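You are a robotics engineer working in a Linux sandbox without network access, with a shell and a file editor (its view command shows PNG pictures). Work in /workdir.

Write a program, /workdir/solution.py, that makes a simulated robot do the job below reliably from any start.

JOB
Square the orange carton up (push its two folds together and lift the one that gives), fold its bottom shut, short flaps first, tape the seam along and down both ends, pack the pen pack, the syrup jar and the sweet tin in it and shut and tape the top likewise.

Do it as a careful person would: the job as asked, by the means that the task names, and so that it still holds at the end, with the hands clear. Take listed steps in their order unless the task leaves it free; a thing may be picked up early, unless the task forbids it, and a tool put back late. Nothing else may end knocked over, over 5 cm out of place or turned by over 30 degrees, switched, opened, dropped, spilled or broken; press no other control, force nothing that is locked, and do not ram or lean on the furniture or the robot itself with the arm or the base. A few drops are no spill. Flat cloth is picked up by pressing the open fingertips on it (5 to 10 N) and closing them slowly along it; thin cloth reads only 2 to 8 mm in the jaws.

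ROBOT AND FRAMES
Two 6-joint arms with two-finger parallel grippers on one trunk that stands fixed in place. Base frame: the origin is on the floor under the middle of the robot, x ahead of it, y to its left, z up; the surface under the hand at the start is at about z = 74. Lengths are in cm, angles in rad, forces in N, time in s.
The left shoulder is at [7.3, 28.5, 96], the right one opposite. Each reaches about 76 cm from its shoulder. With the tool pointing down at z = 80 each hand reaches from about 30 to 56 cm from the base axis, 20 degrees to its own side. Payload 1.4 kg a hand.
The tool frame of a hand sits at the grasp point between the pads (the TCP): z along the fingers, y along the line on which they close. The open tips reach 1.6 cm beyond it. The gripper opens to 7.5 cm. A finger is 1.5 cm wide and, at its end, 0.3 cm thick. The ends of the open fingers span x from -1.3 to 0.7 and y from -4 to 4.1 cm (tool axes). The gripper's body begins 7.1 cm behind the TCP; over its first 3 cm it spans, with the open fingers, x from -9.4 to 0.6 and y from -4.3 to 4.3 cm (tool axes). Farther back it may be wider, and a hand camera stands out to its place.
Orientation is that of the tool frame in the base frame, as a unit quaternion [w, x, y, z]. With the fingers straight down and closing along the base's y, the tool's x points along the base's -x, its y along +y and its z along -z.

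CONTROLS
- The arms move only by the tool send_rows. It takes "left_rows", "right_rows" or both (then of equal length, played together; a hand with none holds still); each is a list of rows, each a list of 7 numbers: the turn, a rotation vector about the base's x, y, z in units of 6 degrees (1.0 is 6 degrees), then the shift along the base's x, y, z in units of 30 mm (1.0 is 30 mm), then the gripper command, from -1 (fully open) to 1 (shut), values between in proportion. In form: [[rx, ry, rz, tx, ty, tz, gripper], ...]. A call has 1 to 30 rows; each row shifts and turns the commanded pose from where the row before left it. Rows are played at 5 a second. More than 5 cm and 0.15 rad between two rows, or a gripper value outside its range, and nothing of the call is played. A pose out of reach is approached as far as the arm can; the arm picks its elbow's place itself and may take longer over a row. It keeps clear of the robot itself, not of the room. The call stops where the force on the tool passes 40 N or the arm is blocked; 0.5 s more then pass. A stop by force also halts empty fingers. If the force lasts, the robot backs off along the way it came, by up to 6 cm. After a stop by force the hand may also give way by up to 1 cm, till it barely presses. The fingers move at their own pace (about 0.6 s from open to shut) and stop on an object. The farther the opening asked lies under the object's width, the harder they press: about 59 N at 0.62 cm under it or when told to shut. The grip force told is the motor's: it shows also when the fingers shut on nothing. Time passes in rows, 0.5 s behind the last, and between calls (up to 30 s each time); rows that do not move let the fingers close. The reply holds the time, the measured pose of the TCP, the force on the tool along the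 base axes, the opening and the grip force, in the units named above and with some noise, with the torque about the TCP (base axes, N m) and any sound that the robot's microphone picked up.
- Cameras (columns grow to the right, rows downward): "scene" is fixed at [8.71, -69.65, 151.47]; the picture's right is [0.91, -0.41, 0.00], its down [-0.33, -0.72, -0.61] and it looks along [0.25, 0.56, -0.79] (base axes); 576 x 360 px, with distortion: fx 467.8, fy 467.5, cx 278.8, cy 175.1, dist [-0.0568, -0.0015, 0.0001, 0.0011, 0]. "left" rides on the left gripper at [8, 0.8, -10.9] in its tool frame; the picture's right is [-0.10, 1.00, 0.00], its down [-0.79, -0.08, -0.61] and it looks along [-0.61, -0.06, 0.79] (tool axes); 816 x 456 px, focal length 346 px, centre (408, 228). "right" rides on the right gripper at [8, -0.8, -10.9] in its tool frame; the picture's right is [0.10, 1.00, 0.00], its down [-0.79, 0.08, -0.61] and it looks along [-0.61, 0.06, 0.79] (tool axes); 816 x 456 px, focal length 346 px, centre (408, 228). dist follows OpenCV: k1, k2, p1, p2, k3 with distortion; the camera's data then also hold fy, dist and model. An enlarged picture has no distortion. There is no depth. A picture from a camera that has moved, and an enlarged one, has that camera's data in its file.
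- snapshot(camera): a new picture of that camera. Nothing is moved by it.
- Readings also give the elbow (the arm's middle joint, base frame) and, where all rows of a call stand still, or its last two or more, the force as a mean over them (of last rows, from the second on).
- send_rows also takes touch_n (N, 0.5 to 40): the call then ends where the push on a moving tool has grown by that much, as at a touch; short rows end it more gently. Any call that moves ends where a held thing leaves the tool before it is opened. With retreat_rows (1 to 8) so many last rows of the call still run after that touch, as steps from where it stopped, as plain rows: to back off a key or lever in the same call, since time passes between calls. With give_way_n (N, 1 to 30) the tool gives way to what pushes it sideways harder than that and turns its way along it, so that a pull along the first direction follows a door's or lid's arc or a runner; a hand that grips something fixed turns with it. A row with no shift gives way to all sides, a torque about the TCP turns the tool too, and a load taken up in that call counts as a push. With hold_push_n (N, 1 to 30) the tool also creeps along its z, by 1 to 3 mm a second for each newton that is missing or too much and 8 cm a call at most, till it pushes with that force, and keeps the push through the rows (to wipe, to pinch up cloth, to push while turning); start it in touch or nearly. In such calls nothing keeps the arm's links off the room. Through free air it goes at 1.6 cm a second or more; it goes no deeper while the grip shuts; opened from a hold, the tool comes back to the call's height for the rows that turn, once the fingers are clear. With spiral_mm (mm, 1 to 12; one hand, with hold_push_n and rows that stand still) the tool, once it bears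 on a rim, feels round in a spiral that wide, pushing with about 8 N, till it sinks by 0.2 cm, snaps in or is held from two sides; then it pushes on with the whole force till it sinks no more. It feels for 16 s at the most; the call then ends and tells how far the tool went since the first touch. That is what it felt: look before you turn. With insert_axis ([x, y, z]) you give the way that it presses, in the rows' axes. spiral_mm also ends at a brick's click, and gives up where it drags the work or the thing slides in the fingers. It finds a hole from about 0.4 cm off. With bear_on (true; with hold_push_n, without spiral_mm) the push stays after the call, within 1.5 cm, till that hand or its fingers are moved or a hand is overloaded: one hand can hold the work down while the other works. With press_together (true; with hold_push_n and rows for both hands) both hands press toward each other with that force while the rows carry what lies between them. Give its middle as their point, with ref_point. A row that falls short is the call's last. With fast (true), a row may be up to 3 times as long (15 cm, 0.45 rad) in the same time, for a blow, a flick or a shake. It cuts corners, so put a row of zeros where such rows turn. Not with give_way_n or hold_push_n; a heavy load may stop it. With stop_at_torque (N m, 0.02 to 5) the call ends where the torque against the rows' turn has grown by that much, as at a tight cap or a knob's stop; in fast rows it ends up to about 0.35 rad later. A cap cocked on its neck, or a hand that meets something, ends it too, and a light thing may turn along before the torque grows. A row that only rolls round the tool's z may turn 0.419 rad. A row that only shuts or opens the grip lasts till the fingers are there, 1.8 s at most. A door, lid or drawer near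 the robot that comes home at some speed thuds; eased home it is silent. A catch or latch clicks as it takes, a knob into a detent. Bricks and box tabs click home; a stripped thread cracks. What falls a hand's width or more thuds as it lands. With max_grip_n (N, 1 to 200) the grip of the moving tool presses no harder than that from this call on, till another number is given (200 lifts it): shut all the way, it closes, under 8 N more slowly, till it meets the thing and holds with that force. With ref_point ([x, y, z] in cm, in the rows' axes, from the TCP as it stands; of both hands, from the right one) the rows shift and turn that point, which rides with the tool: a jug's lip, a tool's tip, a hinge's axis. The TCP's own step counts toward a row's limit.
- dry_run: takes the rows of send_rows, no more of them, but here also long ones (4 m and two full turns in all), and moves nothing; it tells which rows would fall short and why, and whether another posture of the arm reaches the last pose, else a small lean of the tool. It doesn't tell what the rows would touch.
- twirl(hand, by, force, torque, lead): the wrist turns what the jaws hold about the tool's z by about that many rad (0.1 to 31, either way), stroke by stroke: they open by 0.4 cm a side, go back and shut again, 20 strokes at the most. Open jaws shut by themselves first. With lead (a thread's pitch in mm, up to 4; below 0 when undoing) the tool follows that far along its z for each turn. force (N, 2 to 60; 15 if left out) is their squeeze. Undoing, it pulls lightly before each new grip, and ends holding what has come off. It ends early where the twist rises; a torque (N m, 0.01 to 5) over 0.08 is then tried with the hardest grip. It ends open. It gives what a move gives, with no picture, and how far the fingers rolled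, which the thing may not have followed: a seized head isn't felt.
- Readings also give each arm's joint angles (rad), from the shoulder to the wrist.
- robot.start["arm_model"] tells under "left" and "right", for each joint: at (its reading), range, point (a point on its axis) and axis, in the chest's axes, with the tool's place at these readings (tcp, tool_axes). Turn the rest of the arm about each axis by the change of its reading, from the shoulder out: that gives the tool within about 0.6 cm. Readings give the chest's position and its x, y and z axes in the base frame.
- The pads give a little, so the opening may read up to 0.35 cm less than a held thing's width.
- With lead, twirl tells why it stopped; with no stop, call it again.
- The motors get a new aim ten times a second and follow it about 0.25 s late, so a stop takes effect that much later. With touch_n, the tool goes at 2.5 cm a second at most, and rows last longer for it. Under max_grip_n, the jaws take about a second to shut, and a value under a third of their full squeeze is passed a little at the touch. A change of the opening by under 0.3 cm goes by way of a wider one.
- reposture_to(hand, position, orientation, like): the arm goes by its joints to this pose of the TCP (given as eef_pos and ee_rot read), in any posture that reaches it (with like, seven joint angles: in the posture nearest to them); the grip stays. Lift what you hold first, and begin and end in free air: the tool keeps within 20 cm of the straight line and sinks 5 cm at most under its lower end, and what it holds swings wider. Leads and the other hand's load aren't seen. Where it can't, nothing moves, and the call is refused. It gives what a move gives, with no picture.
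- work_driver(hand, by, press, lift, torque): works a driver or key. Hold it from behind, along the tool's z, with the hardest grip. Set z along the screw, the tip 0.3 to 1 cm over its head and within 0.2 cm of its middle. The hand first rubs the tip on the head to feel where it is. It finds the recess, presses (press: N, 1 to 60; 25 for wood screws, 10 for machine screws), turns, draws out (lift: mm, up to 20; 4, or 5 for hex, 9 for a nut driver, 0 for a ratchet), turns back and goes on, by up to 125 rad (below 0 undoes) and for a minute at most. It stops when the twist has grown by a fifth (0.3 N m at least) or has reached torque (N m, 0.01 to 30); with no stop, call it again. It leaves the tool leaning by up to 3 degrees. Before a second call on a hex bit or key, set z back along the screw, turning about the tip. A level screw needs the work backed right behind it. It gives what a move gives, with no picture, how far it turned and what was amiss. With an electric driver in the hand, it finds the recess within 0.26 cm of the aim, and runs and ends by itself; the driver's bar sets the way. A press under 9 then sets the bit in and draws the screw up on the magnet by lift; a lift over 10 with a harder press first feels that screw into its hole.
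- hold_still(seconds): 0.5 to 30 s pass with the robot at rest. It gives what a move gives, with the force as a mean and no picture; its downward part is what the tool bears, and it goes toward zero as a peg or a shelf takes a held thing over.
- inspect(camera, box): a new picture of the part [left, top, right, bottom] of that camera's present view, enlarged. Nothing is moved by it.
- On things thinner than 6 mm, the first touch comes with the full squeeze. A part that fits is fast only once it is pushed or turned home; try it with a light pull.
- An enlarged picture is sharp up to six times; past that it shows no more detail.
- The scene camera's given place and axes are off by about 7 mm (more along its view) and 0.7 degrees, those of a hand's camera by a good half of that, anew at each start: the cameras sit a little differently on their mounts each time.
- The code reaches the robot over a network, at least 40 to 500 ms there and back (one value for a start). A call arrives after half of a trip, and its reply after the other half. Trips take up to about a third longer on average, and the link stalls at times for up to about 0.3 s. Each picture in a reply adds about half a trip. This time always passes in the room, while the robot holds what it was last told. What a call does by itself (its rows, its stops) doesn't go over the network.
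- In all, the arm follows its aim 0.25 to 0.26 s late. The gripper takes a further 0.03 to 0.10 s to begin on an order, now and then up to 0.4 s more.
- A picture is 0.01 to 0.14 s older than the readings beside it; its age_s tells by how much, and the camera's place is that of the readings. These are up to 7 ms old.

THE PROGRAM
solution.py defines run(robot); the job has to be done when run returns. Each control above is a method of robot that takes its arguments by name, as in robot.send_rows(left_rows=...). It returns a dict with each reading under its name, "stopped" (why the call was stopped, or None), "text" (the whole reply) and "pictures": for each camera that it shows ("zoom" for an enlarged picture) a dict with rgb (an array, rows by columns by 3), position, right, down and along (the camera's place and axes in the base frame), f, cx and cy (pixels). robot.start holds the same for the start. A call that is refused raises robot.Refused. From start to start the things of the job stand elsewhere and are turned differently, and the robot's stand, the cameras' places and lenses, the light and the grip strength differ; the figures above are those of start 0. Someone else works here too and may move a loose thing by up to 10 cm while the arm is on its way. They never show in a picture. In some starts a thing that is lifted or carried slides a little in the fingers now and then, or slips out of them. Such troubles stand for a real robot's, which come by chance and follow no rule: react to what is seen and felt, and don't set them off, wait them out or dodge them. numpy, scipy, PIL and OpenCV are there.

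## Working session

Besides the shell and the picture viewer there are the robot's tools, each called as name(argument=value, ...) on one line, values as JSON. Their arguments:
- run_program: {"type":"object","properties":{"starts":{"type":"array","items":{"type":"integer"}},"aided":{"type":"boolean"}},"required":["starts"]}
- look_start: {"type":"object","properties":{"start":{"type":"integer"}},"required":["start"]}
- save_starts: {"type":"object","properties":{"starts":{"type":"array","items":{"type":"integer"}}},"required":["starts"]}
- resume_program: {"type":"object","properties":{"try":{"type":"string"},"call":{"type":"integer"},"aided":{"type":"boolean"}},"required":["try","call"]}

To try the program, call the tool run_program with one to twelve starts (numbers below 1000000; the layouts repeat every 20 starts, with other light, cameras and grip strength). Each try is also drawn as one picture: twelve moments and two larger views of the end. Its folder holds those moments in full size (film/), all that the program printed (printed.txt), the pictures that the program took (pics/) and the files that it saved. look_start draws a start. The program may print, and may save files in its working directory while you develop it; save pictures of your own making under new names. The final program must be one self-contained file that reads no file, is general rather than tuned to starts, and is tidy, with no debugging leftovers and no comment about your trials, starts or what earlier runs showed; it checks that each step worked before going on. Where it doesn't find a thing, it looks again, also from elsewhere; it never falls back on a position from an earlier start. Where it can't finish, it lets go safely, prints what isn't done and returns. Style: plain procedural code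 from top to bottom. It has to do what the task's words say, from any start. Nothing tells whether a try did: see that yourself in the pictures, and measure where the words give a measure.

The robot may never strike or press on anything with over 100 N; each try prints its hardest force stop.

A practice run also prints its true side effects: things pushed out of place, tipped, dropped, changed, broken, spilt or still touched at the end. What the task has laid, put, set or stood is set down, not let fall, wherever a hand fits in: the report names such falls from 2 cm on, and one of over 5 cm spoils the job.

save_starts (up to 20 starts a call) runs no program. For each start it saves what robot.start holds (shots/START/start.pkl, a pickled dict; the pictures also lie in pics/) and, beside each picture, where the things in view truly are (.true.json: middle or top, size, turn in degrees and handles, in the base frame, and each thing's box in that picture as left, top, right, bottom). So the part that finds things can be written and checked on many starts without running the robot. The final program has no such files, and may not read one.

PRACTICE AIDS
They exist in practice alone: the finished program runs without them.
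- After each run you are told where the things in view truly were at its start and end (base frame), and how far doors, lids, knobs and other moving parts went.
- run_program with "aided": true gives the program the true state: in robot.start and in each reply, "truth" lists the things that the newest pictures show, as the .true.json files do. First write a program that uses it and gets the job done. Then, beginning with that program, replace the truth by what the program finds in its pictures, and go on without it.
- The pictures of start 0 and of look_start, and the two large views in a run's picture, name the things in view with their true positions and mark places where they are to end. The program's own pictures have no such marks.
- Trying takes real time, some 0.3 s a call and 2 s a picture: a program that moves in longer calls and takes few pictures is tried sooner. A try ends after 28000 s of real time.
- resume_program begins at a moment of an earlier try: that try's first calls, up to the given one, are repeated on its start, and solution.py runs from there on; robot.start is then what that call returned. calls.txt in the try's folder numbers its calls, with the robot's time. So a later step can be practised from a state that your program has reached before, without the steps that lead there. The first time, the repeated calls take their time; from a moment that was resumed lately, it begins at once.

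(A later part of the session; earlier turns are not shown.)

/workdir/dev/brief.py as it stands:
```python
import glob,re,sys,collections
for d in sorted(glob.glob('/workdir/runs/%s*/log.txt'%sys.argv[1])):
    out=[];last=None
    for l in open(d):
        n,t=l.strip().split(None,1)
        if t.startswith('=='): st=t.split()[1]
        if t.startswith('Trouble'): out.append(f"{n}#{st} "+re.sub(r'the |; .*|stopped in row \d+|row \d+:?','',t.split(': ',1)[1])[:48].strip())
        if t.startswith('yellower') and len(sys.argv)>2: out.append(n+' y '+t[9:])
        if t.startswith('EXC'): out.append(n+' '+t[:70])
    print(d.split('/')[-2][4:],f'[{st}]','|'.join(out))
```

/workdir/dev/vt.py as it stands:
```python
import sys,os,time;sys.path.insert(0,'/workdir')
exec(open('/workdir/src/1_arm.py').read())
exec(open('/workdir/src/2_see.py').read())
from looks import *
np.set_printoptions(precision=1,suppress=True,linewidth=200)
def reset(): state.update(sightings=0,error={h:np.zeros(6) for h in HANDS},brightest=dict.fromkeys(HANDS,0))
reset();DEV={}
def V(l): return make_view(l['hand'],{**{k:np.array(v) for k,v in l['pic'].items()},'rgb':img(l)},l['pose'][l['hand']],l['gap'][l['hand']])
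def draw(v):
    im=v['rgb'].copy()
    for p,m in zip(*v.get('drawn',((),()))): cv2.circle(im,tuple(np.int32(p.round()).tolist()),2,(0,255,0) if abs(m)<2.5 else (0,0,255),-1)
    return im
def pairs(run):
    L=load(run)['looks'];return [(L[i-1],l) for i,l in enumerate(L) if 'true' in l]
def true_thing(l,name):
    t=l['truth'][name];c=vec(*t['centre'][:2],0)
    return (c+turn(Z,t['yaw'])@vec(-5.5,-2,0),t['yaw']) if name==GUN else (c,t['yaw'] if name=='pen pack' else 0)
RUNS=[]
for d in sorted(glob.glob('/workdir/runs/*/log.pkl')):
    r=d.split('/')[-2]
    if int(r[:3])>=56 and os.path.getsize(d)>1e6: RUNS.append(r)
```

run_program(starts=[21,25,40,44,46,47,49,51,52,53], aided=true)

```text
start 21: the program ran to its end; ended at 2478 s after 1176 calls; force stops 0; side effects: none; picture: runs/081_start21/film.png
truly, at the start (base frame, cm): orange carton middle [40.6, -15.3, 74.2], turned -101.0 degrees; pen pack middle [53.8, 8.3, 75.1], turned -105.0 degrees; orange carton inside top [35.7, -14.3, 81.8], turned -101.0 degrees; syrup jar middle [54.1, 28.2, 75.9], turned 59.0 degrees; sweet tin middle [42.8, 4.9, 75.4], turned -177.0 degrees; orange carton left bottom flap middle [32.3, -10.6, 74.8], turned to 0.0 degrees (shut 90.0, open 0.0); orange carton left wall middle [41.1, -12.3, 74.8], turned to 2.0 degrees (shut 90.0, open 0.0); orange carton front bottom flap middle [31.4, -13.5, 74.2], turned to 0.0 degrees (shut 90.0, open 0.0); orange carton back bottom flap middle [28.5, -28.2, 75.1], turned to 0.0 degrees (shut 90.0, open 0.0); orange carton back wall middle [37.8, -30.0, 75.1], turned to 178.0 degrees (shut 90.0, open 0.0); orange carton left top flap middle [50.0, -14.0, 74.8], turned to 0.0 degrees (shut 90.0, open 0.0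); orange carton front top flap middle [49.8, -17.0, 74.2], turned to 0.0 degrees (shut 90.0, open 0.0); orange carton right bottom flap middle [28.4, -31.3, 74.4], turned to -0.0 degrees (shut 90.0, open 0.0); orange carton right wall middle [37.2, -33.0, 74.4], turned to 2.0 degrees (shut 90.0, open 0.0); orange carton back top flap middle [47.0, -31.7, 75.1], turned to 0.0 degrees (shut 90.0, open 0.0); orange carton right top flap middle [46.0, -34.6, 74.4], turned to -0.0 degrees (shut 90.0, open 0.0)
truly, at the end (base frame, cm): orange carton middle [44.0, 7.8, 79.7], turned -28.0 degrees; orange carton right top flap middle [46.7, -2.5, 84.8], turned to 91.0 degrees (shut 90.0, open 0.0); orange carton right wall middle [50.1, -4.2, 79.7], turned to 87.4 degrees (shut 90.0, open 0.0); orange carton back top flap middle [39.2, -2.7, 85.3], turned to 90.1 degrees (shut 90.0, open 0.0); orange carton back wall middle [37.4, -6.1, 79.7], turned to 92.6 degrees (shut 90.0, open 0.0); orange carton front top flap middle [42.2, 4.4, 85.3], turned to 90.3 degrees (shut 90.0, open 0.0); orange carton back bottom flap middle [39.2, -2.7, 74.2], turned to 90.1 degrees (shut 90.0, open 0.0); leaflet middle [73.5, -6.6, 87.3], turned -98.0 degrees; orange carton left top flap middle [34.7, 4.2, 84.9], turned to 90.3 degrees (shut 90.0, open 0.0); orange carton front bottom flap middle [42.2, 4.4, 74.2], turned to 90.1 degrees (shut 90.0, open 0.0); orange carton left bottom flap middle [34.7, 4.2, 74.5], turned to 89.8 degrees (shut 90.0, open 0.0); orange carton left wall middle [31.2, 5.8, 79.7], turned to 87.4 degrees (shut 90.0, open 0.0); red tape gun middle [38.4, -45.7, 76.9], turned 49.0 degrees
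truly, parts that move: orange carton left bottom flap turns from 90 (shut) to 0 (open) degrees: 0 at the start, -2.3 to 172 on the way, 89.8 at the end; orange carton left wall turns from 90 (shut) to 0 (open) degrees: 2 at the start, 2 to 134 on the way, 87.4 at the end; orange carton front bottom flap turns from 90 (shut) to 0 (open) degrees: 0 at the start, -7.2 to 90.4 on the way, 90.1 at the end; orange carton back bottom flap turns from 90 (shut) to 0 (open) degrees: 0 at the start, -1.2 to 90.4 on the way, 90.1 at the end; orange carton back wall turns from 90 (shut) to 0 (open) degrees: 178 at the start, 46 to 178 on the way, 92.6 at the end; orange carton left top flap turns from 90 (shut) to 0 (open) degrees: 0 at the start, -1.5 to 172 on the way, 90.3 at the end; orange carton front top flap turns from 90 (shut) to 0 (open) degrees: 0 at the start, -6.7 to 90.3 on the way, 90.3 at the end; orange carton right bottom flap turns from 90 (shut) to 0 (open) degrees: -0 at the start, -0 to 172 on the way, 89.7 at the end

start 25: the program ran to its end; ended at 966 s after 643 calls; force stops 0; side effects: kit carton left bottom is still touched; kit carton right bottom is still touched; picture: runs/081_start25/film.png
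truly, at the start (base frame, cm): orange carton middle [48.9, -13.7, 74.2], turned -81.0 degrees; pen pack middle [61.1, 6.4, 75.1], turned -178.0 degrees; orange carton inside top [44.0, -14.5, 81.8], turned -81.0 degrees; syrup jar middle [50.7, 20.3, 75.9], turned 130.0 degrees; sweet tin middle [47.5, 2.7, 75.4], turned -25.0 degrees; orange carton left bottom flap middle [39.6, -12.2, 74.8], turned to 0.0 degrees (shut 90.0, open 0.0); orange carton front bottom flap middle [39.7, -15.2, 74.2], turned to 0.0 degrees (shut 90.0, open 0.0); orange carton back bottom flap middle [42.1, -30.0, 75.1], turned to 0.0 degrees (shut 90.0, open 0.0); orange carton left wall middle [48.5, -10.7, 74.8], turned to 2.0 degrees (shut 90.0, open 0.0); orange carton back wall middle [51.3, -28.5, 75.1], turned to 178.0 degrees (shut 90.0, open 0.0); orange carton left top flap middle [57.3, -9.3, 74.8], turned to 0.0 degrees (shut 90.0, open 0.0); orange carton front top flap middle [58.2, -12.2, 74.2], turned to 0.0 degrees (shut 90.0, open 0.0); orange carton back top flap middle [60.6, -27.0, 75.1], turned to 0.0 degrees (shut 90.0, open 0.0)
truly, at the end (base frame, cm): orange carton middle [42.8, 7.8, 87.1], turned 155.0 degrees; pen pack middle [40.0, 20.6, 75.1], turned -179.0 degrees; orange carton inside top [39.6, 0.8, 92.1], turned 155.0 degrees; syrup jar middle [50.7, 20.3, 75.9], turned 130.0 degrees; sweet tin middle [57.6, 16.9, 75.4], turned -6.0 degrees; orange carton left bottom flap middle [49.2, -3.7, 96.2], turned to -1.7 degrees (shut 90.0, open 0.0); orange carton right bottom flap middle [33.2, 3.8, 92.8], turned to 83.2 degrees (shut 90.0, open 0.0); orange carton front bottom flap middle [42.8, 7.7, 96.5], turned to 1.4 degrees (shut 90.0, open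 0.0); orange carton back bottom flap middle [36.1, -6.0, 96.6], turned to -0.2 degrees (shut 90.0, open 0.0); orange carton left wall middle [49.1, -3.6, 87.2], turned to 88.7 degrees (shut 90.0, open 0.0); orange carton right wall middle [29.7, 5.4, 87.2], turned to 88.7 degrees (shut 90.0, open 0.0); orange carton back wall middle [36.0, -6.0, 87.2], turned to 91.3 degrees (shut 90.0, open 0.0); orange carton front top flap middle [42.8, 7.7, 77.8], turned to 0.2 degrees (shut 90.0, open 0.0); orange carton right top flap middle [29.7, 5.4, 78.2], turned to 0.1 degrees (shut 90.0, open 0.0); orange carton left top flap middle [49.1, -3.7, 78.2], turned to 0.0 degrees (shut 90.0, open 0.0); orange carton back top flap middle [36.1, -6.0, 77.8], turned to 0.7 degrees (shut 90.0, open 0.0)
truly, parts that move: orange carton left bottom flap turns from 90 (shut) to 0 (open) degrees: 0 at the start, -3.4 to 0.5 on the way, -1.7 at the end; orange carton front bottom flap turns from 90 (shut) to 0 (open) degrees: 0 at the start, 0 to 1.5 on the way, 1.4 at the end; orange carton back bottom flap turns from 90 (shut) to 0 (open) degrees: 0 at the start, -3 to 0 on the way, -0.2 at the end; orange carton left wall turns from 90 (shut) to 0 (open) degrees: 2 at the start, 2 to 133.2 on the way, 88.7 at the end; orange carton back wall turns from 90 (shut) to 0 (open) degrees: 178 at the start, 46.8 to 178 on the way, 91.3 at the end; orange carton left top flap turns from 90 (shut) to 0 (open) degrees: 0 at the start, 0 to 0 on the way, 0 at the end; orange carton front top flap turns from 90 (shut) to 0 (open) degrees: 0 at the start, 0 to 0.7 on the way, 0.2 at the end; orange carton back top flap turns from 90 (shut) to 0 (open) degrees: 0 at the start, -0.1 to 1 on the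 way, 0.7 at the end

start 40: the program ran to its end; ended at 1176 s after 559 calls; force stops 0; side effects: none; picture: runs/081_start40/film.png
truly, at the start (base frame, cm): orange carton middle [31.5, -17.5, 74.2], turned -90.0 degrees; pen pack middle [38.4, 0.1, 75.1], turned -3.0 degrees; orange carton inside top [26.5, -17.5, 81.8], turned -90.0 degrees; syrup jar middle [19.3, 6.8, 75.9], turned 12.0 degrees; sweet tin middle [32.1, 18.5, 75.4], turned 17.0 degrees; orange carton back wall middle [31.5, -32.5, 75.1], turned to 178.0 degrees (shut 90.0, open 0.0); orange carton right wall middle [31.5, -35.5, 74.4], turned to 2.0 degrees (shut 90.0, open 0.0); orange carton back top flap middle [40.9, -32.5, 75.1], turned to 0.0 degrees (shut 90.0, open 0.0); orange carton back bottom flap middle [22.1, -32.5, 75.1], turned to 0.0 degrees (shut 90.0, open 0.0); orange carton right top flap middle [40.5, -35.5, 74.4], turned to -0.0 degrees (shut 90.0, open 0.0); orange carton right bottom flap middle [22.5, -35.5, 74.4], turned to -0.0 degrees (shut 90.0, open 0.0); orange carton left wall middle [31.5, -14.5, 74.8], turned to 2.0 degrees (shut 90.0, open 0.0); orange carton front top flap middle [40.9, -17.5, 74.2], turned to 0.0 degrees (shut 90.0, open 0.0); orange carton front bottom flap middle [22.1, -17.5, 74.2], turned to 0.0 degrees (shut 90.0, open 0.0); orange carton left bottom flap middle [22.5, -14.5, 74.8], turned to 0.0 degrees (shut 90.0, open 0.0); orange carton left top flap middle [40.5, -14.5, 74.8], turned to 0.0 degrees (shut 90.0, open 0.0)
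truly, at the end (base frame, cm): orange carton middle [44.7, 9.2, 79.7], turned -27.0 degrees; syrup jar middle [43.4, 4.7, 76.3], turned -155.0 degrees; sweet tin middle [48.5, 1.4, 76.1], turned 23.0 degrees; red tape gun middle [35.3, -58.5, 76.9], turned 3.0 degrees; orange carton left top flap middle [35.4, 5.5, 84.9], turned to 90.4 degrees (shut 90.0, open 0.0); orange carton left wall middle [32.0, 7.1, 79.7], turned to 87.4 degrees (shut 90.0, open 0.0); orange carton front top flap middle [43.0, 5.8, 85.3], turned to 90.3 degrees (shut 90.0, open 0.0); orange carton back top flap middle [40.0, -1.4, 85.3], turned to 90.1 degrees (shut 90.0, open 0.0); orange carton left bottom flap middle [35.4, 5.5, 74.5], turned to 89.7 degrees (shut 90.0, open 0.0); orange carton right top flap middle [47.5, -1.0, 84.8], turned to 91.7 degrees (shut 90.0, open 0.0); orange carton front bottom flap middle [43.0, 5.8, 74.2], turned to 90.1 degrees (shut 90.0, open 0.0); orange carton back wall middle [38.3, -4.8, 79.7], turned to 92.6 degrees (shut 90.0, open 0.0); orange carton back bottom flap middle [40.0, -1.4, 74.2], turned to 90.0 degrees (shut 90.0, open 0.0); orange carton right wall middle [51.0, -2.6, 79.7], turned to 87.4 degrees (shut 90.0, open 0.0); orange carton right bottom flap middle [47.5, -1.0, 74.5], turned to 89.7 degrees (shut 90.0, open 0.0)
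truly, parts that move: orange carton back wall turns from 90 (shut) to 0 (open) degrees: 178 at the start, 48.7 to 178 on the way, 92.6 at the end; orange carton right wall turns from 90 (shut) to 0 (open) degrees: 2 at the start, 2 to 131.3 on the way, 87.4 at the end; orange carton back top flap turns from 90 (shut) to 0 (open) degrees: 0 at the start, -1.2 to 90.4 on the way, 90.1 at the end; orange carton back bottom flap turns from 90 (shut) to 0 (open) degrees: 0 at the start, 0 to 90.5 on the way, 90 at the end; orange carton right top flap turns from 90 (shut) to 0 (open) degrees: -0 at the start, -1.7 to 168.6 on the way, 91.7 at the end; orange carton right bottom flap turns from 90 (shut) to 0 (open) degrees: -0 at the start, -0 to 172 on the way, 89.7 at the end; orange carton left wall turns from 90 (shut) to 0 (open) degrees: 2 at the start, 2 to 131.3 on the way, 87.4 at the end; orange carton front top flap turns from 90 (shut) to 0 (open) degrees: 0 at the start, -6.8 to 90.3 on the way, 90.3 at the end

start 44: the program ran to its end; ended at 414 s after 170 calls; force stops 2, the hardest at 40 N; side effects: kit carton back is still touched; kit carton is still touched; picture: runs/081_start44/film.png
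truly, at the start (base frame, cm): pen pack middle [37.7, 11.9, 75.1], turned -137.0 degrees; orange carton inside top [34.1, -8.8, 81.8], turned -95.0 degrees; syrup jar middle [63.6, 18.1, 75.9], turned -62.0 degrees; sweet tin middle [55.0, 23.4, 75.4], turned 67.0 degrees; orange carton front bottom flap middle [29.7, -8.5, 74.2], turned to 0.0 degrees (shut 90.0, open 0.0); orange carton left bottom flap middle [30.3, -5.5, 74.8], turned to 0.0 degrees (shut 90.0, open 0.0); orange carton back bottom flap middle [28.4, -23.4, 75.1], turned to 0.0 degrees (shut 90.0, open 0.0); orange carton left wall middle [39.3, -6.2, 74.8], turned to 2.0 degrees (shut 90.0, open 0.0); orange carton back wall middle [37.8, -24.2, 75.1], turned to 178.0 degrees (shut 90.0, open 0.0); orange carton right bottom flap middle [28.6, -26.4, 74.4], turned to -0.0 degrees (shut 90.0, open 0.0); orange carton right wall middle [37.5, -27.2, 74.4], turned to 2.0 degrees (shut 90.0, open 0.0); orange carton left top flap middle [48.2, -7.0, 74.8], turned to 0.0 degrees (shut 90.0, open 0.0); orange carton front top flap middle [48.4, -10.0, 74.2], turned to 0.0 degrees (shut 90.0, open 0.0); orange carton back top flap middle [47.1, -25.0, 75.1], turned to 0.0 degrees (shut 90.0, open 0.0); orange carton right top flap middle [46.5, -27.9, 74.4], turned to -0.0 degrees (shut 90.0, open 0.0); leaflet middle [70.4, -11.5, 87.3], turned -79.0 degrees
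truly, at the end (base frame, cm): orange carton middle [37.7, -3.4, 74.5], turned -91.0 degrees; pen pack middle [41.0, 23.9, 75.1], turned -180.0 degrees; orange carton inside top [32.7, -3.6, 82.2], turned -91.0 degrees; syrup jar middle [52.4, 16.0, 75.9], turned -68.0 degrees; sweet tin middle [55.0, 23.4, 75.4], turned 67.0 degrees; orange carton left wall middle [37.7, -0.4, 75.3], turned to 2.0 degrees (shut 90.0, open 0.0); orange carton right wall middle [37.5, -21.4, 74.2], turned to 2.0 degrees (shut 90.0, open 0.0); orange carton back wall middle [37.5, -18.4, 74.9], turned to 178.0 degrees (shut 90.0, open 0.0); orange carton left bottom flap middle [28.8, -0.3, 75.3], turned to 0.2 degrees (shut 90.0, open 0.0); orange carton right top flap middle [46.4, -21.5, 74.2], turned to 0.1 degrees (shut 90.0, open 0.0); orange carton right bottom flap middle [28.5, -21.3, 74.2], turned to 0.0 degrees (shut 90.0, open 0.0); orange carton left top flap middle [46.7, -0.5, 75.3], turned to 0.2 degrees (shut 90.0, open 0.0); orange carton front bottom flap middle [28.3, -3.2, 74.6], turned to 0.1 degrees (shut 90.0, open 0.0); orange carton back top flap middle [46.9, -18.5, 74.9], turned to 0.3 degrees (shut 90.0, open 0.0); orange carton back bottom flap middle [28.1, -18.3, 74.9], turned to 0.4 degrees (shut 90.0, open 0.0); orange carton front top flap middle [47.1, -3.5, 74.6], turned to 0.1 degrees (shut 90.0, open 0.0)
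truly, parts that move: orange carton front bottom flap turns from 90 (shut) to 0 (open) degrees: 0 at the start, -0.2 to 0.2 on the way, 0.1 at the end; orange carton left bottom flap turns from 90 (shut) to 0 (open) degrees: 0 at the start, 0 to 0.6 on the way, 0.2 at the end; orange carton back bottom flap turns from 90 (shut) to 0 (open) degrees: 0 at the start, 0 to 0.6 on the way, 0.4 at the end; orange carton left wall turns from 90 (shut) to 0 (open) degrees: 2 at the start, 2 to 2 on the way, 2 at the end; orange carton back wall turns from 90 (shut) to 0 (open) degrees: 178 at the start, 178 to 178 on the way, 178 at the end; orange carton right bottom flap turns from 90 (shut) to 0 (open) degrees: -0 at the start, -0.2 to 0.1 on the way, 0 at the end; orange carton right wall turns from 90 (shut) to 0 (open) degrees: 2 at the start, 2 to 2 on the way, 2 at the end; orange carton left top flap turns from 90 (shut) to 0 (open) degrees: 0 at the start, 0 to 0.4 on the way, 0.2 at the end

start 46: the program ran to its end; ended at 362 s after 203 calls; force stops 0; side effects: kit gun is still touched; picture: runs/081_start46/film.png
truly, at the start (base frame, cm): orange carton middle [42.8, -22.3, 74.2], turned -102.0 degrees; pen pack middle [59.3, 13.6, 75.1], turned -83.0 degrees; orange carton inside top [37.9, -21.3, 81.8], turned -102.0 degrees; syrup jar middle [34.2, 9.0, 75.9], turned 12.0 degrees; sweet tin middle [57.2, -6.3, 75.4], turned -74.0 degrees; orange carton back bottom flap middle [30.4, -35.0, 75.1], turned to 0.0 degrees (shut 90.0, open 0.0); orange carton front bottom flap middle [33.6, -20.3, 74.2], turned to 0.0 degrees (shut 90.0, open 0.0); orange carton right bottom flap middle [30.1, -38.0, 74.4], turned to -0.0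 degrees (shut 90.0, open 0.0); orange carton back wall middle [39.5, -37.0, 75.1], turned to 178.0 degrees (shut 90.0, open 0.0); orange carton left bottom flap middle [34.6, -17.5, 74.8], turned to 0.0 degrees (shut 90.0, open 0.0); orange carton right wall middle [38.9, -39.9, 74.4], turned to 2.0 degrees (shut 90.0, open 0.0); orange carton left wall middle [43.4, -19.4, 74.8], turned to 2.0 degrees (shut 90.0, open 0.0); orange carton back top flap middle [48.7, -39.0, 75.1], turned to 0.0 degrees (shut 90.0, open 0.0); orange carton front top flap middle [51.9, -24.4, 74.2], turned to 0.0 degrees (shut 90.0, open 0.0); orange carton left top flap middle [52.2, -21.3, 74.8], turned to 0.0 degrees (shut 90.0, open 0.0); red tape gun middle [53.7, -62.3, 76.9], turned 29.0 degrees
truly, at the end (base frame, cm): orange carton middle [44.0, 7.6, 87.1], turned 150.0 degrees; pen pack middle [42.2, 20.6, 75.1], turned -1.0 degrees; syrup jar middle [30.0, 20.6, 75.9], turned 29.0 degrees; sweet tin middle [57.1, 20.6, 75.4], turned -49.0 degrees; red tape gun middle [53.0, -62.9, 77.5], turned 30.0 degrees; orange carton right bottom flap middle [33.8, 4.4, 92.3], turned to 89.9 degrees (shut 90.0, open 0.0); orange carton right wall middle [30.6, 6.5, 87.1], turned to 87.4 degrees (shut 90.0, open 0.0); orange carton front bottom flap middle [42.5, 5.0, 95.1], turned to 50.5 degrees (shut 90.0, open 0.0); orange carton back bottom flap middle [37.2, -2.8, 95.1], turned to 51.4 degrees (shut 90.0, open 0.0); orange carton right top flap middle [30.6, 6.5, 78.2], turned to 0.1 degrees (shut 90.0, open 0.0); orange carton left bottom flap middle [45.9, -2.2, 92.2], turned to 91.6 degrees (shut 90.0, open 0.0); orange carton back wall middle [35.7, -5.4, 87.1], turned to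 92.6 degrees (shut 90.0, open 0.0); orange carton front top flap middle [43.9, 7.5, 77.8], turned to 1.6 degrees (shut 90.0, open 0.0); orange carton left wall middle [49.1, -4.3, 87.1], turned to 87.4 degrees (shut 90.0, open 0.0); orange carton back top flap middle [35.7, -5.3, 77.8], turned to 1.8 degrees (shut 90.0, open 0.0)
truly, parts that move: orange carton back bottom flap turns from 90 (shut) to 0 (open) degrees: 0 at the start, -3.6 to 90.3 on the way, 51.4 at the end; orange carton front bottom flap turns from 90 (shut) to 0 (open) degrees: 0 at the start, -7.6 to 90.3 on the way, 50.5 at the end; orange carton right bottom flap turns from 90 (shut) to 0 (open) degrees: -0 at the start, -0 to 172 on the way, 89.9 at the end; orange carton back wall turns from 90 (shut) to 0 (open) degrees: 178 at the start, 47.9 to 178 on the way, 92.6 at the end; orange carton left bottom flap turns from 90 (shut) to 0 (open) degrees: 0 at the start, -1.1 to 172 on the way, 91.6 at the end; orange carton right wall turns from 90 (shut) to 0 (open) degrees: 2 at the start, 2 to 132.1 on the way, 87.4 at the end; orange carton left wall turns from 90 (shut) to 0 (open) degrees: 2 at the start, 2 to 132.1 on the way, 87.4 at the end; orange carton back top flap turns from 90 (shut) to 0 (open) degrees: 0 at the start, -0.2 to 3.5 on the way, 1.8 at the end

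start 47: the program ran to its end; ended at 891 s after 498 calls; force stops 0; side effects: none; picture: runs/081_start47/film.png
truly, at the start (base frame, cm): pen pack middle [39.1, -0.4, 75.1], turned -37.0 degrees; orange carton inside top [23.8, -23.8, 81.8], turned -70.0 degrees; syrup jar middle [26.9, 6.9, 75.9], turned 147.0 degrees; sweet tin middle [53.7, 8.9, 75.4], turned 131.0 degrees; orange carton left wall middle [27.5, -19.3, 74.8], turned to 2.0 degrees (shut 90.0, open 0.0); orange carton back wall middle [33.6, -36.2, 75.1], turned to 178.0 degrees (shut 90.0, open 0.0); orange carton front bottom flap middle [19.7, -25.4, 74.2], turned to 0.0 degrees (shut 90.0, open 0.0); orange carton left bottom flap middle [19.0, -22.4, 74.8], turned to 0.0 degrees (shut 90.0, open 0.0); orange carton back bottom flap middle [24.8, -39.4, 75.1], turned to 0.0 degrees (shut 90.0, open 0.0); orange carton front top flap middle [37.3, -18.9, 74.2], turned to 0.0 degrees (shut 90.0, open 0.0); orange carton left top flap middle [35.9, -16.2, 74.8], turned to 0.0 degrees (shut 90.0, open 0.0); orange carton back top flap middle [42.4, -33.0, 75.1], turned to 0.0 degrees (shut 90.0, open 0.0); leaflet middle [63.9, -21.9, 87.3], turned -97.0 degrees
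truly, at the end (base frame, cm): orange carton middle [42.9, 7.7, 79.7], turned -28.0 degrees; red tape gun middle [43.9, -66.2, 76.9], turned -17.0 degrees; orange carton left top flap middle [33.6, 4.1, 84.9], turned to 90.2 degrees (shut 90.0, open 0.0); orange carton left wall middle [30.1, 5.7, 79.7], turned to 87.4 degrees (shut 90.0, open 0.0); orange carton front top flap middle [41.1, 4.3, 85.3], turned to 90.0 degrees (shut 90.0, open 0.0); orange carton back top flap middle [38.0, -2.8, 85.3], turned to 90.1 degrees (shut 90.0, open 0.0); orange carton right top flap middle [45.6, -2.6, 84.8], turned to 91.0 degrees (shut 90.0, open 0.0); orange carton back wall middle [36.2, -6.2, 79.7], turned to 92.6 degrees (shut 90.0, open 0.0)
truly, parts that move: orange carton left wall turns from 90 (shut) to 0 (open) degrees: 2 at the start, 2 to 132.6 on the way, 87.4 at the end; orange carton back wall turns from 90 (shut) to 0 (open) degrees: 178 at the start, 47.4 to 178 on the way, 92.6 at the end; orange carton front bottom flap turns from 90 (shut) to 0 (open) degrees: 0 at the start, -8.3 to 90.4 on the way, 90 at the end; orange carton left bottom flap turns from 90 (shut) to 0 (open) degrees: 0 at the start, 0 to 172 on the way, 89.7 at the end; orange carton back bottom flap turns from 90 (shut) to 0 (open) degrees: 0 at the start, 0 to 90.3 on the way, 90 at the end; orange carton front top flap turns from 90 (shut) to 0 (open) degrees: 0 at the start, -7 to 90.3 on the way, 90 at the end; orange carton left top flap turns from 90 (shut) to 0 (open) degrees: 0 at the start, -1.5 to 172 on the way, 90.2 at the end; orange carton back top flap turns from 90 (shut) to 0 (open) degrees: 0 at the start, -1.4 to 90.3 on the way, 90.1 at the end

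start 49: the program ran to its end; ended at 1268 s after 570 calls; force stops 0; side effects: none; picture: runs/081_start49/film.png
truly, at the start (base frame, cm): orange carton middle [46.4, -10.3, 74.2], turned -78.0 degrees; pen pack middle [53.3, 9.0, 75.1], turned -11.0 degrees; orange carton inside top [41.5, -11.3, 81.8], turned -78.0 degrees; syrup jar middle [43.1, 26.4, 75.9], turned 117.0 degrees; sweet tin middle [44.4, 18.4, 75.4], turned 14.0 degrees; orange carton front bottom flap middle [37.2, -12.3, 74.2], turned to 0.0 degrees (shut 90.0, open 0.0); orange carton left bottom flap middle [36.9, -9.2, 74.8], turned to 0.0 degrees (shut 90.0, open 0.0); orange carton back bottom flap middle [40.3, -26.9, 75.1], turned to 0.0 degrees (shut 90.0, open 0.0); orange carton left wall middle [45.7, -7.4, 74.8], turned to 2.0 degrees (shut 90.0, open 0.0); orange carton right bottom flap middle [41.3, -29.8, 74.4], turned to -0.0 degrees (shut 90.0, open 0.0); orange carton back wall middle [49.4, -25.0, 75.1], turned to 178.0 degrees (shut 90.0, open 0.0); orange carton right wall middle [50.1, -27.9, 74.4], turned to 2.0 degrees (shut 90.0, open 0.0); orange carton left top flap middle [54.5, -5.5, 74.8], turned to 0.0 degrees (shut 90.0, open 0.0); orange carton front top flap middle [55.5, -8.4, 74.2], turned to 0.0 degrees (shut 90.0, open 0.0); orange carton back top flap middle [58.6, -23.0, 75.1], turned to 0.0 degrees (shut 90.0, open 0.0); orange carton right top flap middle [58.9, -26.1, 74.4], turned to -0.0 degrees (shut 90.0, open 0.0)
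truly, at the end (base frame, cm): orange carton middle [43.5, 7.3, 87.1], turned 156.0 degrees; pen pack middle [52.0, 26.9, 75.1], turned -60.0 degrees; orange carton inside top [40.3, 0.3, 92.1], turned 156.0 degrees; sweet tin middle [44.4, 18.4, 75.4], turned 14.0 degrees; orange carton left wall middle [49.8, -4.0, 87.1], turned to 87.4 degrees (shut 90.0, open 0.0); orange carton left bottom flap middle [46.4, -2.3, 92.2], turned to 92.3 degrees (shut 90.0, open 0.0); orange carton left top flap middle [49.8, -4.0, 78.2], turned to 0.0 degrees (shut 90.0, open 0.0); orange carton back wall middle [36.6, -6.5, 87.1], turned to 92.6 degrees (shut 90.0, open 0.0); orange carton back bottom flap middle [38.2, -3.0, 92.7], turned to 90.2 degrees (shut 90.0, open 0.0); orange carton back top flap middle [36.6, -6.3, 77.8], turned to 2.0 degrees (shut 90.0, open 0.0); orange carton front bottom flap middle [41.9, 3.8, 92.7], turned to 90.4 degrees (shut 90.0, open 0.0); orange carton right bottom flap middle [33.7, 3.1, 92.3], turned to 90.5 degrees (shut 90.0, open 0.0); orange carton right wall middle [30.3, 4.8, 87.1], turned to 87.4 degrees (shut 90.0, open 0.0); leaflet middle [76.5, -14.5, 87.3], turned -81.0 degrees; orange carton front top flap middle [43.5, 7.3, 77.8], turned to -1.0 degrees (shut 90.0, open 0.0); orange carton right top flap middle [30.3, 4.8, 78.2], turned to 0.0 degrees (shut 90.0, open 0.0)
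truly, parts that move: orange carton front bottom flap turns from 90 (shut) to 0 (open) degrees: 0 at the start, -7.1 to 90.4 on the way, 90.4 at the end; orange carton left bottom flap turns from 90 (shut) to 0 (open) degrees: 0 at the start, -0.2 to 172 on the way, 92.3 at the end; orange carton back bottom flap turns from 90 (shut) to 0 (open) degrees: 0 at the start, -1.4 to 90.4 on the way, 90.2 at the end; orange carton left wall turns from 90 (shut) to 0 (open) degrees: 2 at the start, 2 to 132.9 on the way, 87.4 at the end; orange carton right bottom flap turns from 90 (shut) to 0 (open) degrees: -0 at the start, -0 to 172 on the way, 90.5 at the end; orange carton back wall turns from 90 (shut) to 0 (open) degrees: 178 at the start, 47.1 to 178 on the way, 92.6 at the end; orange carton right wall turns from 90 (shut) to 0 (open) degrees: 2 at the start, 2 to 132.9 on the way, 87.4 at the end; orange carton left top flap turns from 90 (shut) to 0 (open) degrees: 0 at the start, 0 to 0 on the way, 0 at the end

start 51: the program ran to its end; ended at 950 s after 501 calls; force stops 0; side effects: kit carton is still touched; kit carton back is still touched; picture: runs/081_start51/film.png
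truly, at the start (base frame, cm): orange carton middle [42.9, -13.0, 74.2], turned -72.0 degrees; pen pack middle [34.4, 14.6, 75.1], turned -39.0 degrees; orange carton inside top [38.2, -14.5, 81.8], turned -72.0 degrees; syrup jar middle [37.4, 3.3, 75.9], turned -159.0 degrees; sweet tin middle [56.1, 9.8, 75.4], turned -67.0 degrees; orange carton front bottom flap middle [34.0, -15.8, 74.2], turned to 0.0 degrees (shut 90.0, open 0.0); orange carton left bottom flap middle [33.5, -12.8, 74.8], turned to 0.0 degrees (shut 90.0, open 0.0); orange carton back bottom flap middle [38.6, -30.1, 75.1], turned to 0.0 degrees (shut 90.0, open 0.0); orange carton left wall middle [42.0, -10.1, 74.8], turned to 2.0 degrees (shut 90.0, open 0.0); orange carton back wall middle [47.5, -27.2, 75.1], turned to 178.0 degrees (shut 90.0, open 0.0); orange carton left top flap middle [50.6, -7.4, 74.8], turned to 0.0 degrees (shut 90.0, open 0.0); orange carton front top flap middle [51.9, -10.1, 74.2], turned to 0.0 degrees (shut 90.0, open 0.0); orange carton back top flap middle [56.4, -24.4, 75.1], turned to 0.0 degrees (shut 90.0, open 0.0); red tape gun middle [47.5, -54.7, 76.9], turned 11.0 degrees; leaflet middle [76.5, -21.7, 87.3], turned -92.0 degrees
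truly, at the end (base frame, cm): orange carton middle [45.6, 5.6, 99.4], turned 153.0 degrees; pen pack middle [42.1, 20.4, 75.1], turned 0.0 degrees; orange carton inside top [41.4, -2.5, 99.2], turned 153.0 degrees; syrup jar middle [30.2, 20.4, 75.9], turned -140.0 degrees; sweet tin middle [57.7, 20.4, 75.4], turned -56.0 degrees; orange carton back wall middle [37.4, -4.4, 91.2], turned to 92.4 degrees (shut 90.0, open 0.0); orange carton front bottom flap middle [43.3, -0.3, 101.8], turned to 90.3 degrees (shut 90.0, open 0.0); orange carton back bottom flap middle [38.9, -5.2, 97.7], turned to 90.2 degrees (shut 90.0, open 0.0); orange carton back top flap middle [37.9, 1.2, 83.7], turned to -1.0 degrees (shut 90.0, open 0.0); orange carton front top flap middle [46.3, 11.3, 92.0], turned to -0.9 degrees (shut 90.0, open 0.0); orange carton left wall middle [50.7, -4.1, 92.5], turned to 87.6 degrees (shut 90.0, open 0.0); orange carton right bottom flap middle [35.2, 0.4, 101.2], turned to 90.0 degrees (shut 90.0, open 0.0); orange carton left top flap middle [51.3, 1.3, 85.4], turned to 0.0 degrees (shut 90.0, open 0.0); orange carton right wall middle [32.3, 5.3, 98.1], turned to 87.6 degrees (shut 90.0, open 0.0); orange carton right top flap middle [32.9, 10.7, 91.0], turned to 0.1 degrees (shut 90.0, open 0.0); red tape gun middle [37.9, -44.4, 76.9], turned 49.0 degrees
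truly, parts that move: orange carton front bottom flap turns from 90 (shut) to 0 (open) degrees: 0 at the start, -7.3 to 90.3 on the way, 90.3 at the end; orange carton left bottom flap turns from 90 (shut) to 0 (open) degrees: 0 at the start, -1.1 to 172 on the way, 92.7 at the end; orange carton back bottom flap turns from 90 (shut) to 0 (open) degrees: 0 at the start, -1.5 to 90.4 on the way, 90.2 at the end; orange carton left wall turns from 90 (shut) to 0 (open) degrees: 2 at the start, 2 to 131.5 on the way, 87.6 at the end; orange carton back wall turns from 90 (shut) to 0 (open) degrees: 178 at the start, 48.5 to 178 on the way, 92.4 at the end; orange carton left top flap turns from 90 (shut) to 0 (open) degrees: 0 at the start, 0 to 0 on the way, 0 at the end; orange carton front top flap turns from 90 (shut) to 0 (open) degrees: 0 at the start, -2.8 to 2.7 on the way, -0.9 at the end; orange carton back top flap turns from 90 (shut) to 0 (open) degrees: 0 at the start, -1.1 to 4.5 on the way, -1 at the end

start 52: the program ran to its end; ended at 41 s after 43 calls; force stops 0; side effects: kit pens is still touched; picture: runs/081_start52/film.png
truly, at the start (base frame, cm): orange carton middle [38.5, -15.9, 74.2], turned -87.0 degrees; pen pack middle [54.8, 3.8, 75.1], turned 80.0 degrees; orange carton inside top [33.5, -16.2, 81.8], turned -87.0 degrees; syrup jar middle [29.9, 9.2, 75.9], turned 95.0 degrees; sweet tin middle [37.8, 4.5, 75.4], turned 136.0 degrees; orange carton back wall middle [39.2, -30.9, 75.1], turned to 178.0 degrees (shut 90.0, open 0.0); orange carton back bottom flap middle [29.9, -31.4, 75.1], turned to 0.0 degrees (shut 90.0, open 0.0); orange carton right wall middle [39.4, -33.9, 74.4], turned to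 2.0 degrees (shut 90.0, open 0.0); orange carton right bottom flap middle [30.4, -34.4, 74.4], turned to -0.0 degrees (shut 90.0, open 0.0); orange carton back top flap middle [48.6, -30.4, 75.1], turned to 0.0 degrees (shut 90.0, open 0.0); orange carton front bottom flap middle [29.1, -16.4, 74.2], turned to 0.0 degrees (shut 90.0, open 0.0); orange carton left wall middle [38.3, -12.9, 74.8], turned to 2.0 degrees (shut 90.0, open 0.0); orange carton left bottom flap middle [29.3, -13.4, 74.8], turned to 0.0 degrees (shut 90.0, open 0.0); orange carton front top flap middle [47.8, -15.5, 74.2], turned to 0.0 degrees (shut 90.0, open 0.0); orange carton left top flap middle [47.3, -12.5, 74.8], turned to 0.0 degrees (shut 90.0, open 0.0); leaflet middle [70.6, -27.7, 87.3], turned -91.0 degrees
truly, at the end (base frame, cm): orange carton middle [38.5, -15.9, 74.2], turned -87.0 degrees; pen pack middle [54.6, 4.8, 79.2], turned 80.0 degrees; orange carton inside top [33.5, -16.2, 81.8], turned -87.0 degrees; syrup jar middle [29.9, 9.2, 75.9], turned 95.0 degrees; sweet tin middle [37.8, 4.5, 75.4], turned 136.0 degrees; orange carton left top flap middle [47.3, -12.5, 74.8], turned to 0.0 degrees (shut 90.0, open 0.0); orange carton front top flap middle [47.8, -15.5, 74.2], turned to 0.0 degrees (shut 90.0, open 0.0); orange carton left wall middle [38.3, -12.9, 74.8], turned to 2.0 degrees (shut 90.0, open 0.0); orange carton right bottom flap middle [30.4, -34.4, 74.4], turned to -0.0 degrees (shut 90.0, open 0.0); orange carton back bottom flap middle [29.9, -31.4, 75.1], turned to 0.0 degrees (shut 90.0, open 0.0); orange carton left bottom flap middle [29.3, -13.4, 74.8], turned to 0.0 degrees (shut 90.0, open 0.0); orange carton right wall middle [39.4,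 -33.9, 74.4], turned to 2.0 degrees (shut 90.0, open 0.0); orange carton back wall middle [39.2, -30.9, 75.1], turned to 178.0 degrees (shut 90.0, open 0.0); orange carton front bottom flap middle [29.1, -16.4, 74.2], turned to 0.0 degrees (shut 90.0, open 0.0); leaflet middle [70.6, -27.7, 87.3], turned -91.0 degrees; orange carton back top flap middle [48.6, -30.4, 75.1], turned to 0.0 degrees (shut 90.0, open 0.0)
truly, parts that move: orange carton back wall turns from 90 (shut) to 0 (open) degrees: 178 at the start, 178 to 178 on the way, 178 at the end; orange carton back bottom flap turns from 90 (shut) to 0 (open) degrees: 0 at the start, 0 to 0 on the way, 0 at the end; orange carton right wall turns from 90 (shut) to 0 (open) degrees: 2 at the start, 2 to 2 on the way, 2 at the end; orange carton right bottom flap turns from 90 (shut) to 0 (open) degrees: -0 at the start, -0 to -0 on the way, -0 at the end; orange carton back top flap turns from 90 (shut) to 0 (open) degrees: 0 at the start, 0 to 0 on the way, 0 at the end; orange carton front bottom flap turns from 90 (shut) to 0 (open) degrees: 0 at the start, 0 to 0 on the way, 0 at the end; orange carton left wall turns from 90 (shut) to 0 (open) degrees: 2 at the start, 2 to 2 on the way, 2 at the end; orange carton left bottom flap turns from 90 (shut) to 0 (open) degrees: 0 at the start, 0 to 0 on the way, 0 at the end

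start 53: the program ran to its end; ended at 1561 s after 841 calls; force stops 0; side effects: none; picture: runs/081_start53/film.png
truly, at the start (base frame, cm): orange carton middle [31.0, -22.0, 74.2], turned -111.0 degrees; pen pack middle [38.6, 19.8, 75.1], turned 7.0 degrees; orange carton inside top [26.4, -20.3, 81.8], turned -111.0 degrees; syrup jar middle [20.5, 9.9, 75.9], turned -8.0 degrees; sweet tin middle [32.1, 3.2, 75.4], turned -7.0 degrees; orange carton left wall middle [32.1, -19.2, 74.8], turned to 2.0 degrees (shut 90.0, open 0.0); orange carton back wall middle [25.6, -36.0, 75.1], turned to 178.0 degrees (shut 90.0, open 0.0); orange carton front bottom flap middle [22.3, -18.7, 74.2], turned to 0.0 degrees (shut 90.0, open 0.0); orange carton left bottom flap middle [23.7, -16.0, 74.8], turned to 0.0 degrees (shut 90.0, open 0.0); orange carton front top flap middle [39.8, -25.4, 74.2], turned to 0.0 degrees (shut 90.0, open 0.0); orange carton back bottom flap middle [16.9, -32.6, 75.1], turned to 0.0 degrees (shut 90.0, open 0.0); orange carton left top flap middle [40.5, -22.5, 74.8], turned to 0.0 degrees (shut 90.0, open 0.0); orange carton back top flap middle [34.4, -39.4, 75.1], turned to 0.0 degrees (shut 90.0, open 0.0); orange carton right wall middle [24.5, -38.8, 74.4], turned to 2.0 degrees (shut 90.0, open 0.0); orange carton right bottom flap middle [16.1, -35.6, 74.4], turned to -0.0 degrees (shut 90.0, open 0.0); orange carton right top flap middle [32.9, -42.1, 74.4], turned to -0.0 degrees (shut 90.0, open 0.0)
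truly, at the end (base frame, cm): orange carton middle [43.5, 7.6, 79.7], turned -25.0 degrees; orange carton left top flap middle [34.5, 3.4, 84.8], turned to 91.2 degrees (shut 90.0, open 0.0); red tape gun middle [49.3, -42.4, 78.9], turned 138.0 degrees; orange carton left wall middle [30.9, 4.9, 79.7], turned to 87.4 degrees (shut 90.0, open 0.0); orange carton front top flap middle [41.9, 4.1, 85.3], turned to 90.3 degrees (shut 90.0, open 0.0); orange carton back top flap middle [39.3, -3.2, 85.3], turned to 90.2 degrees (shut 90.0, open 0.0); orange carton right top flap middle [46.8, -2.6, 84.7], turned to 92.9 degrees (shut 90.0, open 0.0); orange carton back wall middle [37.7, -6.7, 79.7], turned to 92.6 degrees (shut 90.0, open 0.0); orange carton right wall middle [50.3, -4.0, 79.7], turned to 87.4 degrees (shut 90.0, open 0.0)
truly, parts that move: orange carton left wall turns from 90 (shut) to 0 (open) degrees: 2 at the start, 2 to 133.1 on the way, 87.4 at the end; orange carton back wall turns from 90 (shut) to 0 (open) degrees: 178 at the start, 46.9 to 178 on the way, 92.6 at the end; orange carton front bottom flap turns from 90 (shut) to 0 (open) degrees: 0 at the start, -7.4 to 90.4 on the way, 90 at the end; orange carton left bottom flap turns from 90 (shut) to 0 (open) degrees: 0 at the start, -0.8 to 172 on the way, 89.7 at the end; orange carton front top flap turns from 90 (shut) to 0 (open) degrees: 0 at the start, -7.4 to 90.3 on the way, 90.3 at the end; orange carton back bottom flap turns from 90 (shut) to 0 (open) degrees: 0 at the start, 0 to 90.4 on the way, 90 at the end; orange carton left top flap turns from 90 (shut) to 0 (open) degrees: 0 at the start, -0.8 to 172 on the way, 91.2 at the end; orange carton back top flap turns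 from 90 (shut) to 0 (open) degrees: 0 at the start, -0.2 to 90.4 on the way, 90.2 at the end
```

```bash
cd /workdir; python3 dev/brief.py 081 | cut -c1-1100
```

```text
start21 [11] 90#4 fingers did not pinch near flap.|255#5 (right hand): held thing left tool|1176 EXC Defeat('several tries to tape the seam failed') ['experiment:1648'
start25 [4] 90#4 ( arm would meet other arm|122#4 ( arm would meet other arm|155#4 (left hand): arm was blocked (arm near other ar|187#4 ( arm would meet other arm|212#4 ( arm would meet other arm|244#4 ( arm would meet other arm|269#4 ( arm would meet other arm|301#4 ( arm would meet other arm|326#4 ( arm would meet other arm|358#4 ( arm would meet other arm|383#4 ( arm would meet other arm|415#4 ( arm would meet other arm|440#4 ( arm would meet other arm|472#4 ( arm would meet other arm|497#4 ( arm would meet other arm|529#4 ( arm would meet other arm|554#4 ( arm would meet other arm|586#4 ( arm would meet other arm|611#4 ( arm would meet other arm|643#4 ( arm would meet other arm|643 EXC Defeat('several tries to fold the flaps failed') ['experiment:1648
start40 [end] 104#4 fingers did not pinch near flap.|136#4 fingers did not pinch near flap.
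start44 [2] 114#2 (right hand): force on tool passed its limit at|144#2 (left hand): force on tool passed its limit at|170#2 a fingertip rode over carton's fold.|170 EXC Defeat('several tries to square the carton up failed') ['experimen
start46 [5] 188#5 right hand cannot reach that far.|192#5 right hand cannot reach that far.|196#5 right hand cannot reach that far.|200#5 right hand cannot reach that far.|203#5 right hand cannot reach that far.|203 EXC Defeat('several tries to move the tape gun failed') ['experiment:1
start47 [end] 
start49 [5] 570 EXC Defeat('several tries to tape the seam failed') ['experiment:1648'
start51 [7] 18#1 pen pack is not where it was seen.|458#5 (right hand): held thing left tool|489#7 ( joint 4 at its end (1 is at shoulder)|492#7 ( joint 4 at its end (1 is at shoulder)|495#7 ( joint 4 at its end (1 is at shoulder)|498#7 ( joint 4 at its end (1 is at shoulder)|501#7 ( joint 4 at its end (1 is at shoulder)|501 EXC Defeat('several tries to turn the carton failed') ['experiment:164
start52 [1] 11#1 left hand cannot reach that far.|15#1 left hand cannot reach that far.|19#1 left hand cannot reach that far.|23#1 left hand cannot reach that far.|27#1 left hand cannot reach that far.|31#1 left hand cannot reach that far.|35#1 left hand cannot reach that far.|39#1 left hand cannot reach that far.|43#1 left hand cannot reach that far.|43 EXC Defeat('several tries to move the goods aside failed') ['experimen
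start53 [11] 295#9 (left hand): held thing left tool|317#9 (left hand): held thing left tool|814#11 (right hand): held thing left tool|841 EXC Defeat('the tape gun cannot be found') ['experiment:1648', 'steps:
```

```bash
cd /workdir && for s in 21 25 40 44 46 47 49 51 52 53; do echo -n "$s: "; grep " cal " runs/081_start$s/log.txt | tail -1; done; for s in 21 49 40 47 51 53; do echo "== $s"; grep -E "yellower|far wall|roller" runs/081_start$s/log.txt | grep -v '!' | awk '/roller/{r=$3" "$4} /far wall/{f=$4" "$5} /yellower/{print $1,r,"|",f,"|",$3,$4,$5,$6}'; done
```

```text
21: 98 cal [-3.  -0.4 -2.7] [-5.   0.4 -1.5]
25: 100 cal [-4.3  1.  -1.9] [ 5.  -1.8  0.7]
40: 114 cal [-3.9  0.8 -2.6] [ 1.8 -1.   4. ]
44: 76 cal [ 2.4  0.2 -1.3] [ 0.6 -3.8  0.4]
46: 115 cal [ 0.8 -2.8  1.4] [-1.5 -0.   0.3]
47: 92 cal [ 3.2  0.1 -1.5] [2.3 0.5 2.4]
49: 84 cal [-1.5 -0.2 -0.3] [-0.2 -1.9  3.5]
51: 127 cal [-0.2 -1.1 -1.1] [ 4.4 -1.1  2.5]
52: 3 cal [ 0.4 -0.2  0.8] [2.3 1.5 2. ]
53: 152 cal [ 0.4 -0.2 -2.6] [-1.6  1.6  0.9]
== 21
266 -0.29 0.07 | 0 3 | 7776777685 6666776687 277 666
336 -0.57 -0.03 | 0 3 | 7766777775 6666766677 277 766
394 -0.32 -0.15 | 0 3 | 7666777775 6666766798 277 765
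452 -2.37 0.18 | 0 3 | 7777677775 6666766687 277 665
512 -0.62 0.18 | 0 3 | 7777767676 6666766688 287 666
580 -1.48 0.13 | 0 3 | 7766777776 6666666667 477 666
802 0.09 0.44 | 0 3 | 7777677666 6666665787 000 656
861 -1.17 0.07 | 0 3 | 7677766676 6666766777 000 655
921 0.31 -0.51 | 0 2 | 6677666676 6766765799 000 656
989 0.01 -0.4 | 0 2 | 7777776667 6666666777 000 655
1048 -1.14 -0.23 | 0 2 | 7777776766 6666666777 000 666
1108 -0.15 -0.62 | 0 3 | 6777766776 6666666787 000 655
1176 0.01 -0.39 | 0 2 | 7677777766 6666765999 000 665
== 49
222 -0.3 0.06 | 0 3 | 7777777774 7777879995 778 676
280 -0.47 -0.08 | 0 3 | 7655655452 7777889995 788 777
338 -0.38 0.2 | 0 3 | 7766776663 7778888994 778 777
396 -0.47 0.22 | 0 3 | 7777777774 7778789995 777 776
454 -0.24 0.25 | 0 3 | 7777777773 8778878994 787 777
512 -0.46 0.54 | 0 3 | 6655554441 7777889994 877 676
570 -0.77 0.24 | 0 3 | 7666665552 7778889997 787 777
== 40
315 -0.87 -0.23 | 0 3 | 7777777776 6677777666 877 677
548 -0.39 0.15 | 0 3 | 7677777776 7676776666 777 667
== 47
262 -0.27 -0.01 | 0 3 | 5777788896 7766778899 778 876
487 -0.39 0.26 | 0 3 | 7777777776 7776777899 788 666
== 51
271 -0.18 0.27 | 0 3 | 7777777788 7777888887 887 777
329 -0.75 0.32 | 0 3 | 7777777788 7777788888 878 777
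387 -0.51 0.44 | 0 3 | 7777777887 7777789885 787 777
446 -4.03 0.68 | 0 3 | 7777777788 7777788885 677 777
469 -4.03 0.68 | 0 3 | 7777777775 7777888884 788 777
== 53
240 -0.02 -0.14 | 0 3 | 7777777786 7777788997 677 877
515 -0.4 0.38 | 0 3 | 7777777776 7777888998 877 766
573 -0.4 -0.62 | 0 3 | 7777666776 7778888999 777 677
631 -0.45 -0.96 | 0 3 | 6777776776 7777888899 778 666
700 -0.23 -0.66 | 0 3 | 7777777777 7777888999 778 677
761 -0.53 -0.18 | 0 3 | 7777777776 7777888999 788 666
825 -0.24 -0.52 | 0 3 | 7777777776 7778888998 787 667
```

```bash
cd /workdir && for s in 49 51 53; do grep -B1 yellower runs/081_start$s/log.txt | grep -v "yellower\|--" | cut -c1-90 | head -4; done; grep -E "top end|near end" runs/081_start21/log.txt | cut -c1-70 | sed -n '1,4p;13,18p';  grep -E "top end|near end" runs/081_start47/log.txt runs/079_start21/log.txt -h | cut -c1-70 | head -8; cat dev/vseam.py
```

```text
220 inv [40.   0.6] se-25 sh2 fa90 ne90 le70 ri92 in0.94 E[ 0.2 -0.1] 0 -0
278 inv [40.1  0.5] se-25 sh3 fa90 ne90 le70 ri92 in0.93 E[ 0.2 -0.1] 0 -0
336 inv [40.1  0.4] se-24 sh2 fa90 ne90 le71 ri92 in0.94 E[ 0.2 -0.1] 1 -0
394 inv [40.1  0.2] se-24 sh2 fa90 ne90 le73 ri92 in0.94 E[ 0.3 -0.2] -0 -0
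269 inv [39.9  0.6] se-26 sh2 fa90 ne90 le73 ri82 in0.93 E[ 0.3 -0.2] -0 -0
327 inv [39.9  0.6] se-26 sh2 fa90 ne90 le73 ri68 in0.92 E[ 0.3 -0.2] -0 -0
385 inv [39.8  0.4] se-26 sh2 fa90 ne90 le74 ri84 in0.90 E[ 0.3 -0.3] 0 -1
444 inv [39.8  0.4] se-25 sh2 fa90 ne90 le73 ri87 in0.91 E[ 0.2 -0.3] 1 -0
238 inv [39.  -0.2] se-27 sh2 fa90 ne90 le95 ri93 in0.91 E[ 0.1 -0.2] -0 -1
513 upr [40.6  0.5] se-24 sh-3 fa90 ne90 le73 ri87 up0.98 E[0.3 0.3] 0 -0
571 upr [40.5  0.5] se-24 sh-3 fa90 ne90 le73 ri87 up0.98 E[0.1 0.2] -0 -0
629 upr [40.6  0.5] se-24 sh-3 fa90 ne90 le74 ri87 up0.99 E[0.1 0.1] -0 -1
245 top end -12 11 [-0.3  1.4  0.6]
251 near end 14 [-0.4 -0.8  0.6] 0
318 top end -12 12 [0.  1.1 0.6]
324 near end 15 [-0.1 -1.   0.6] 0
784 top end -13 12 [-0.   0.9  0.7]
790 near end 12 [-0.8  0.9  0.7] 0
843 top end -13 12 [0.2 1.1 0.5]
849 near end 12 [-0.4  1.1  0.5] 0
903 top end -12 12 [ 0.2  1.  -0.1]
909 near end 12 [ 0.2  1.  -0.1] 0
244 top end -12 11 [-0.1  0.8  0.5]
250 near end 14 [-0.4 -0.2  0.5] 0
469 top end -12 12 [-0.   0.6  0.5]
475 near end 16 [-0.6 -0.3  0.5] 1
230 top end -11 10 [-1.8  1.   0. ]
236 near end 13 [-0.4 -0.6  0. ] 0
286 top end -10 11 [-1.5  1.   0.1]
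292 near end 14 [ 0.3 -0.2  0.1] 0
from vt import *
# vseam.py run:n ...  (n = call number of the far look)
ims=[]
for a in sys.argv[1:]:
    r,n=a.split(':');reset();L=load(r)['looks']
    for l in L[:8]: V(l)
    i=[k for k,l in enumerate(L) if l['n']==int(n)][0];carton.update(L[i]['carton']);state['error']=L[i]['error']
    vs=[V(L[i-2]),V(L[i-1]),aligned(V(L[i]))];top=RIM[carton['posture']]+.45
    for v in vs:
        P=project(v,np.array([spot(a,c,top+z) for a,z in[(10.9,-1.5),(10.9,-4.2),(-10.9,-1.5),(-10.9,-4.2),(-9,0),(9,0)] for c in(-4.7,0,4.7)]))
        c=P.mean(0).astype(int);w=90;im=cv2.resize(cv2.getRectSubPix(v['rgb'],(2*w+40,2*w-20),tuple(map(float,c))),None,fx=2.2,fy=2.2)
        for p in P: cv2.circle(im,tuple(np.int32((p-c+(w+20,w-10))*2.2).tolist()),2,(0,0,255),-1)
        ims.append(im[::-1,::-1])
grid(ims,3)
```

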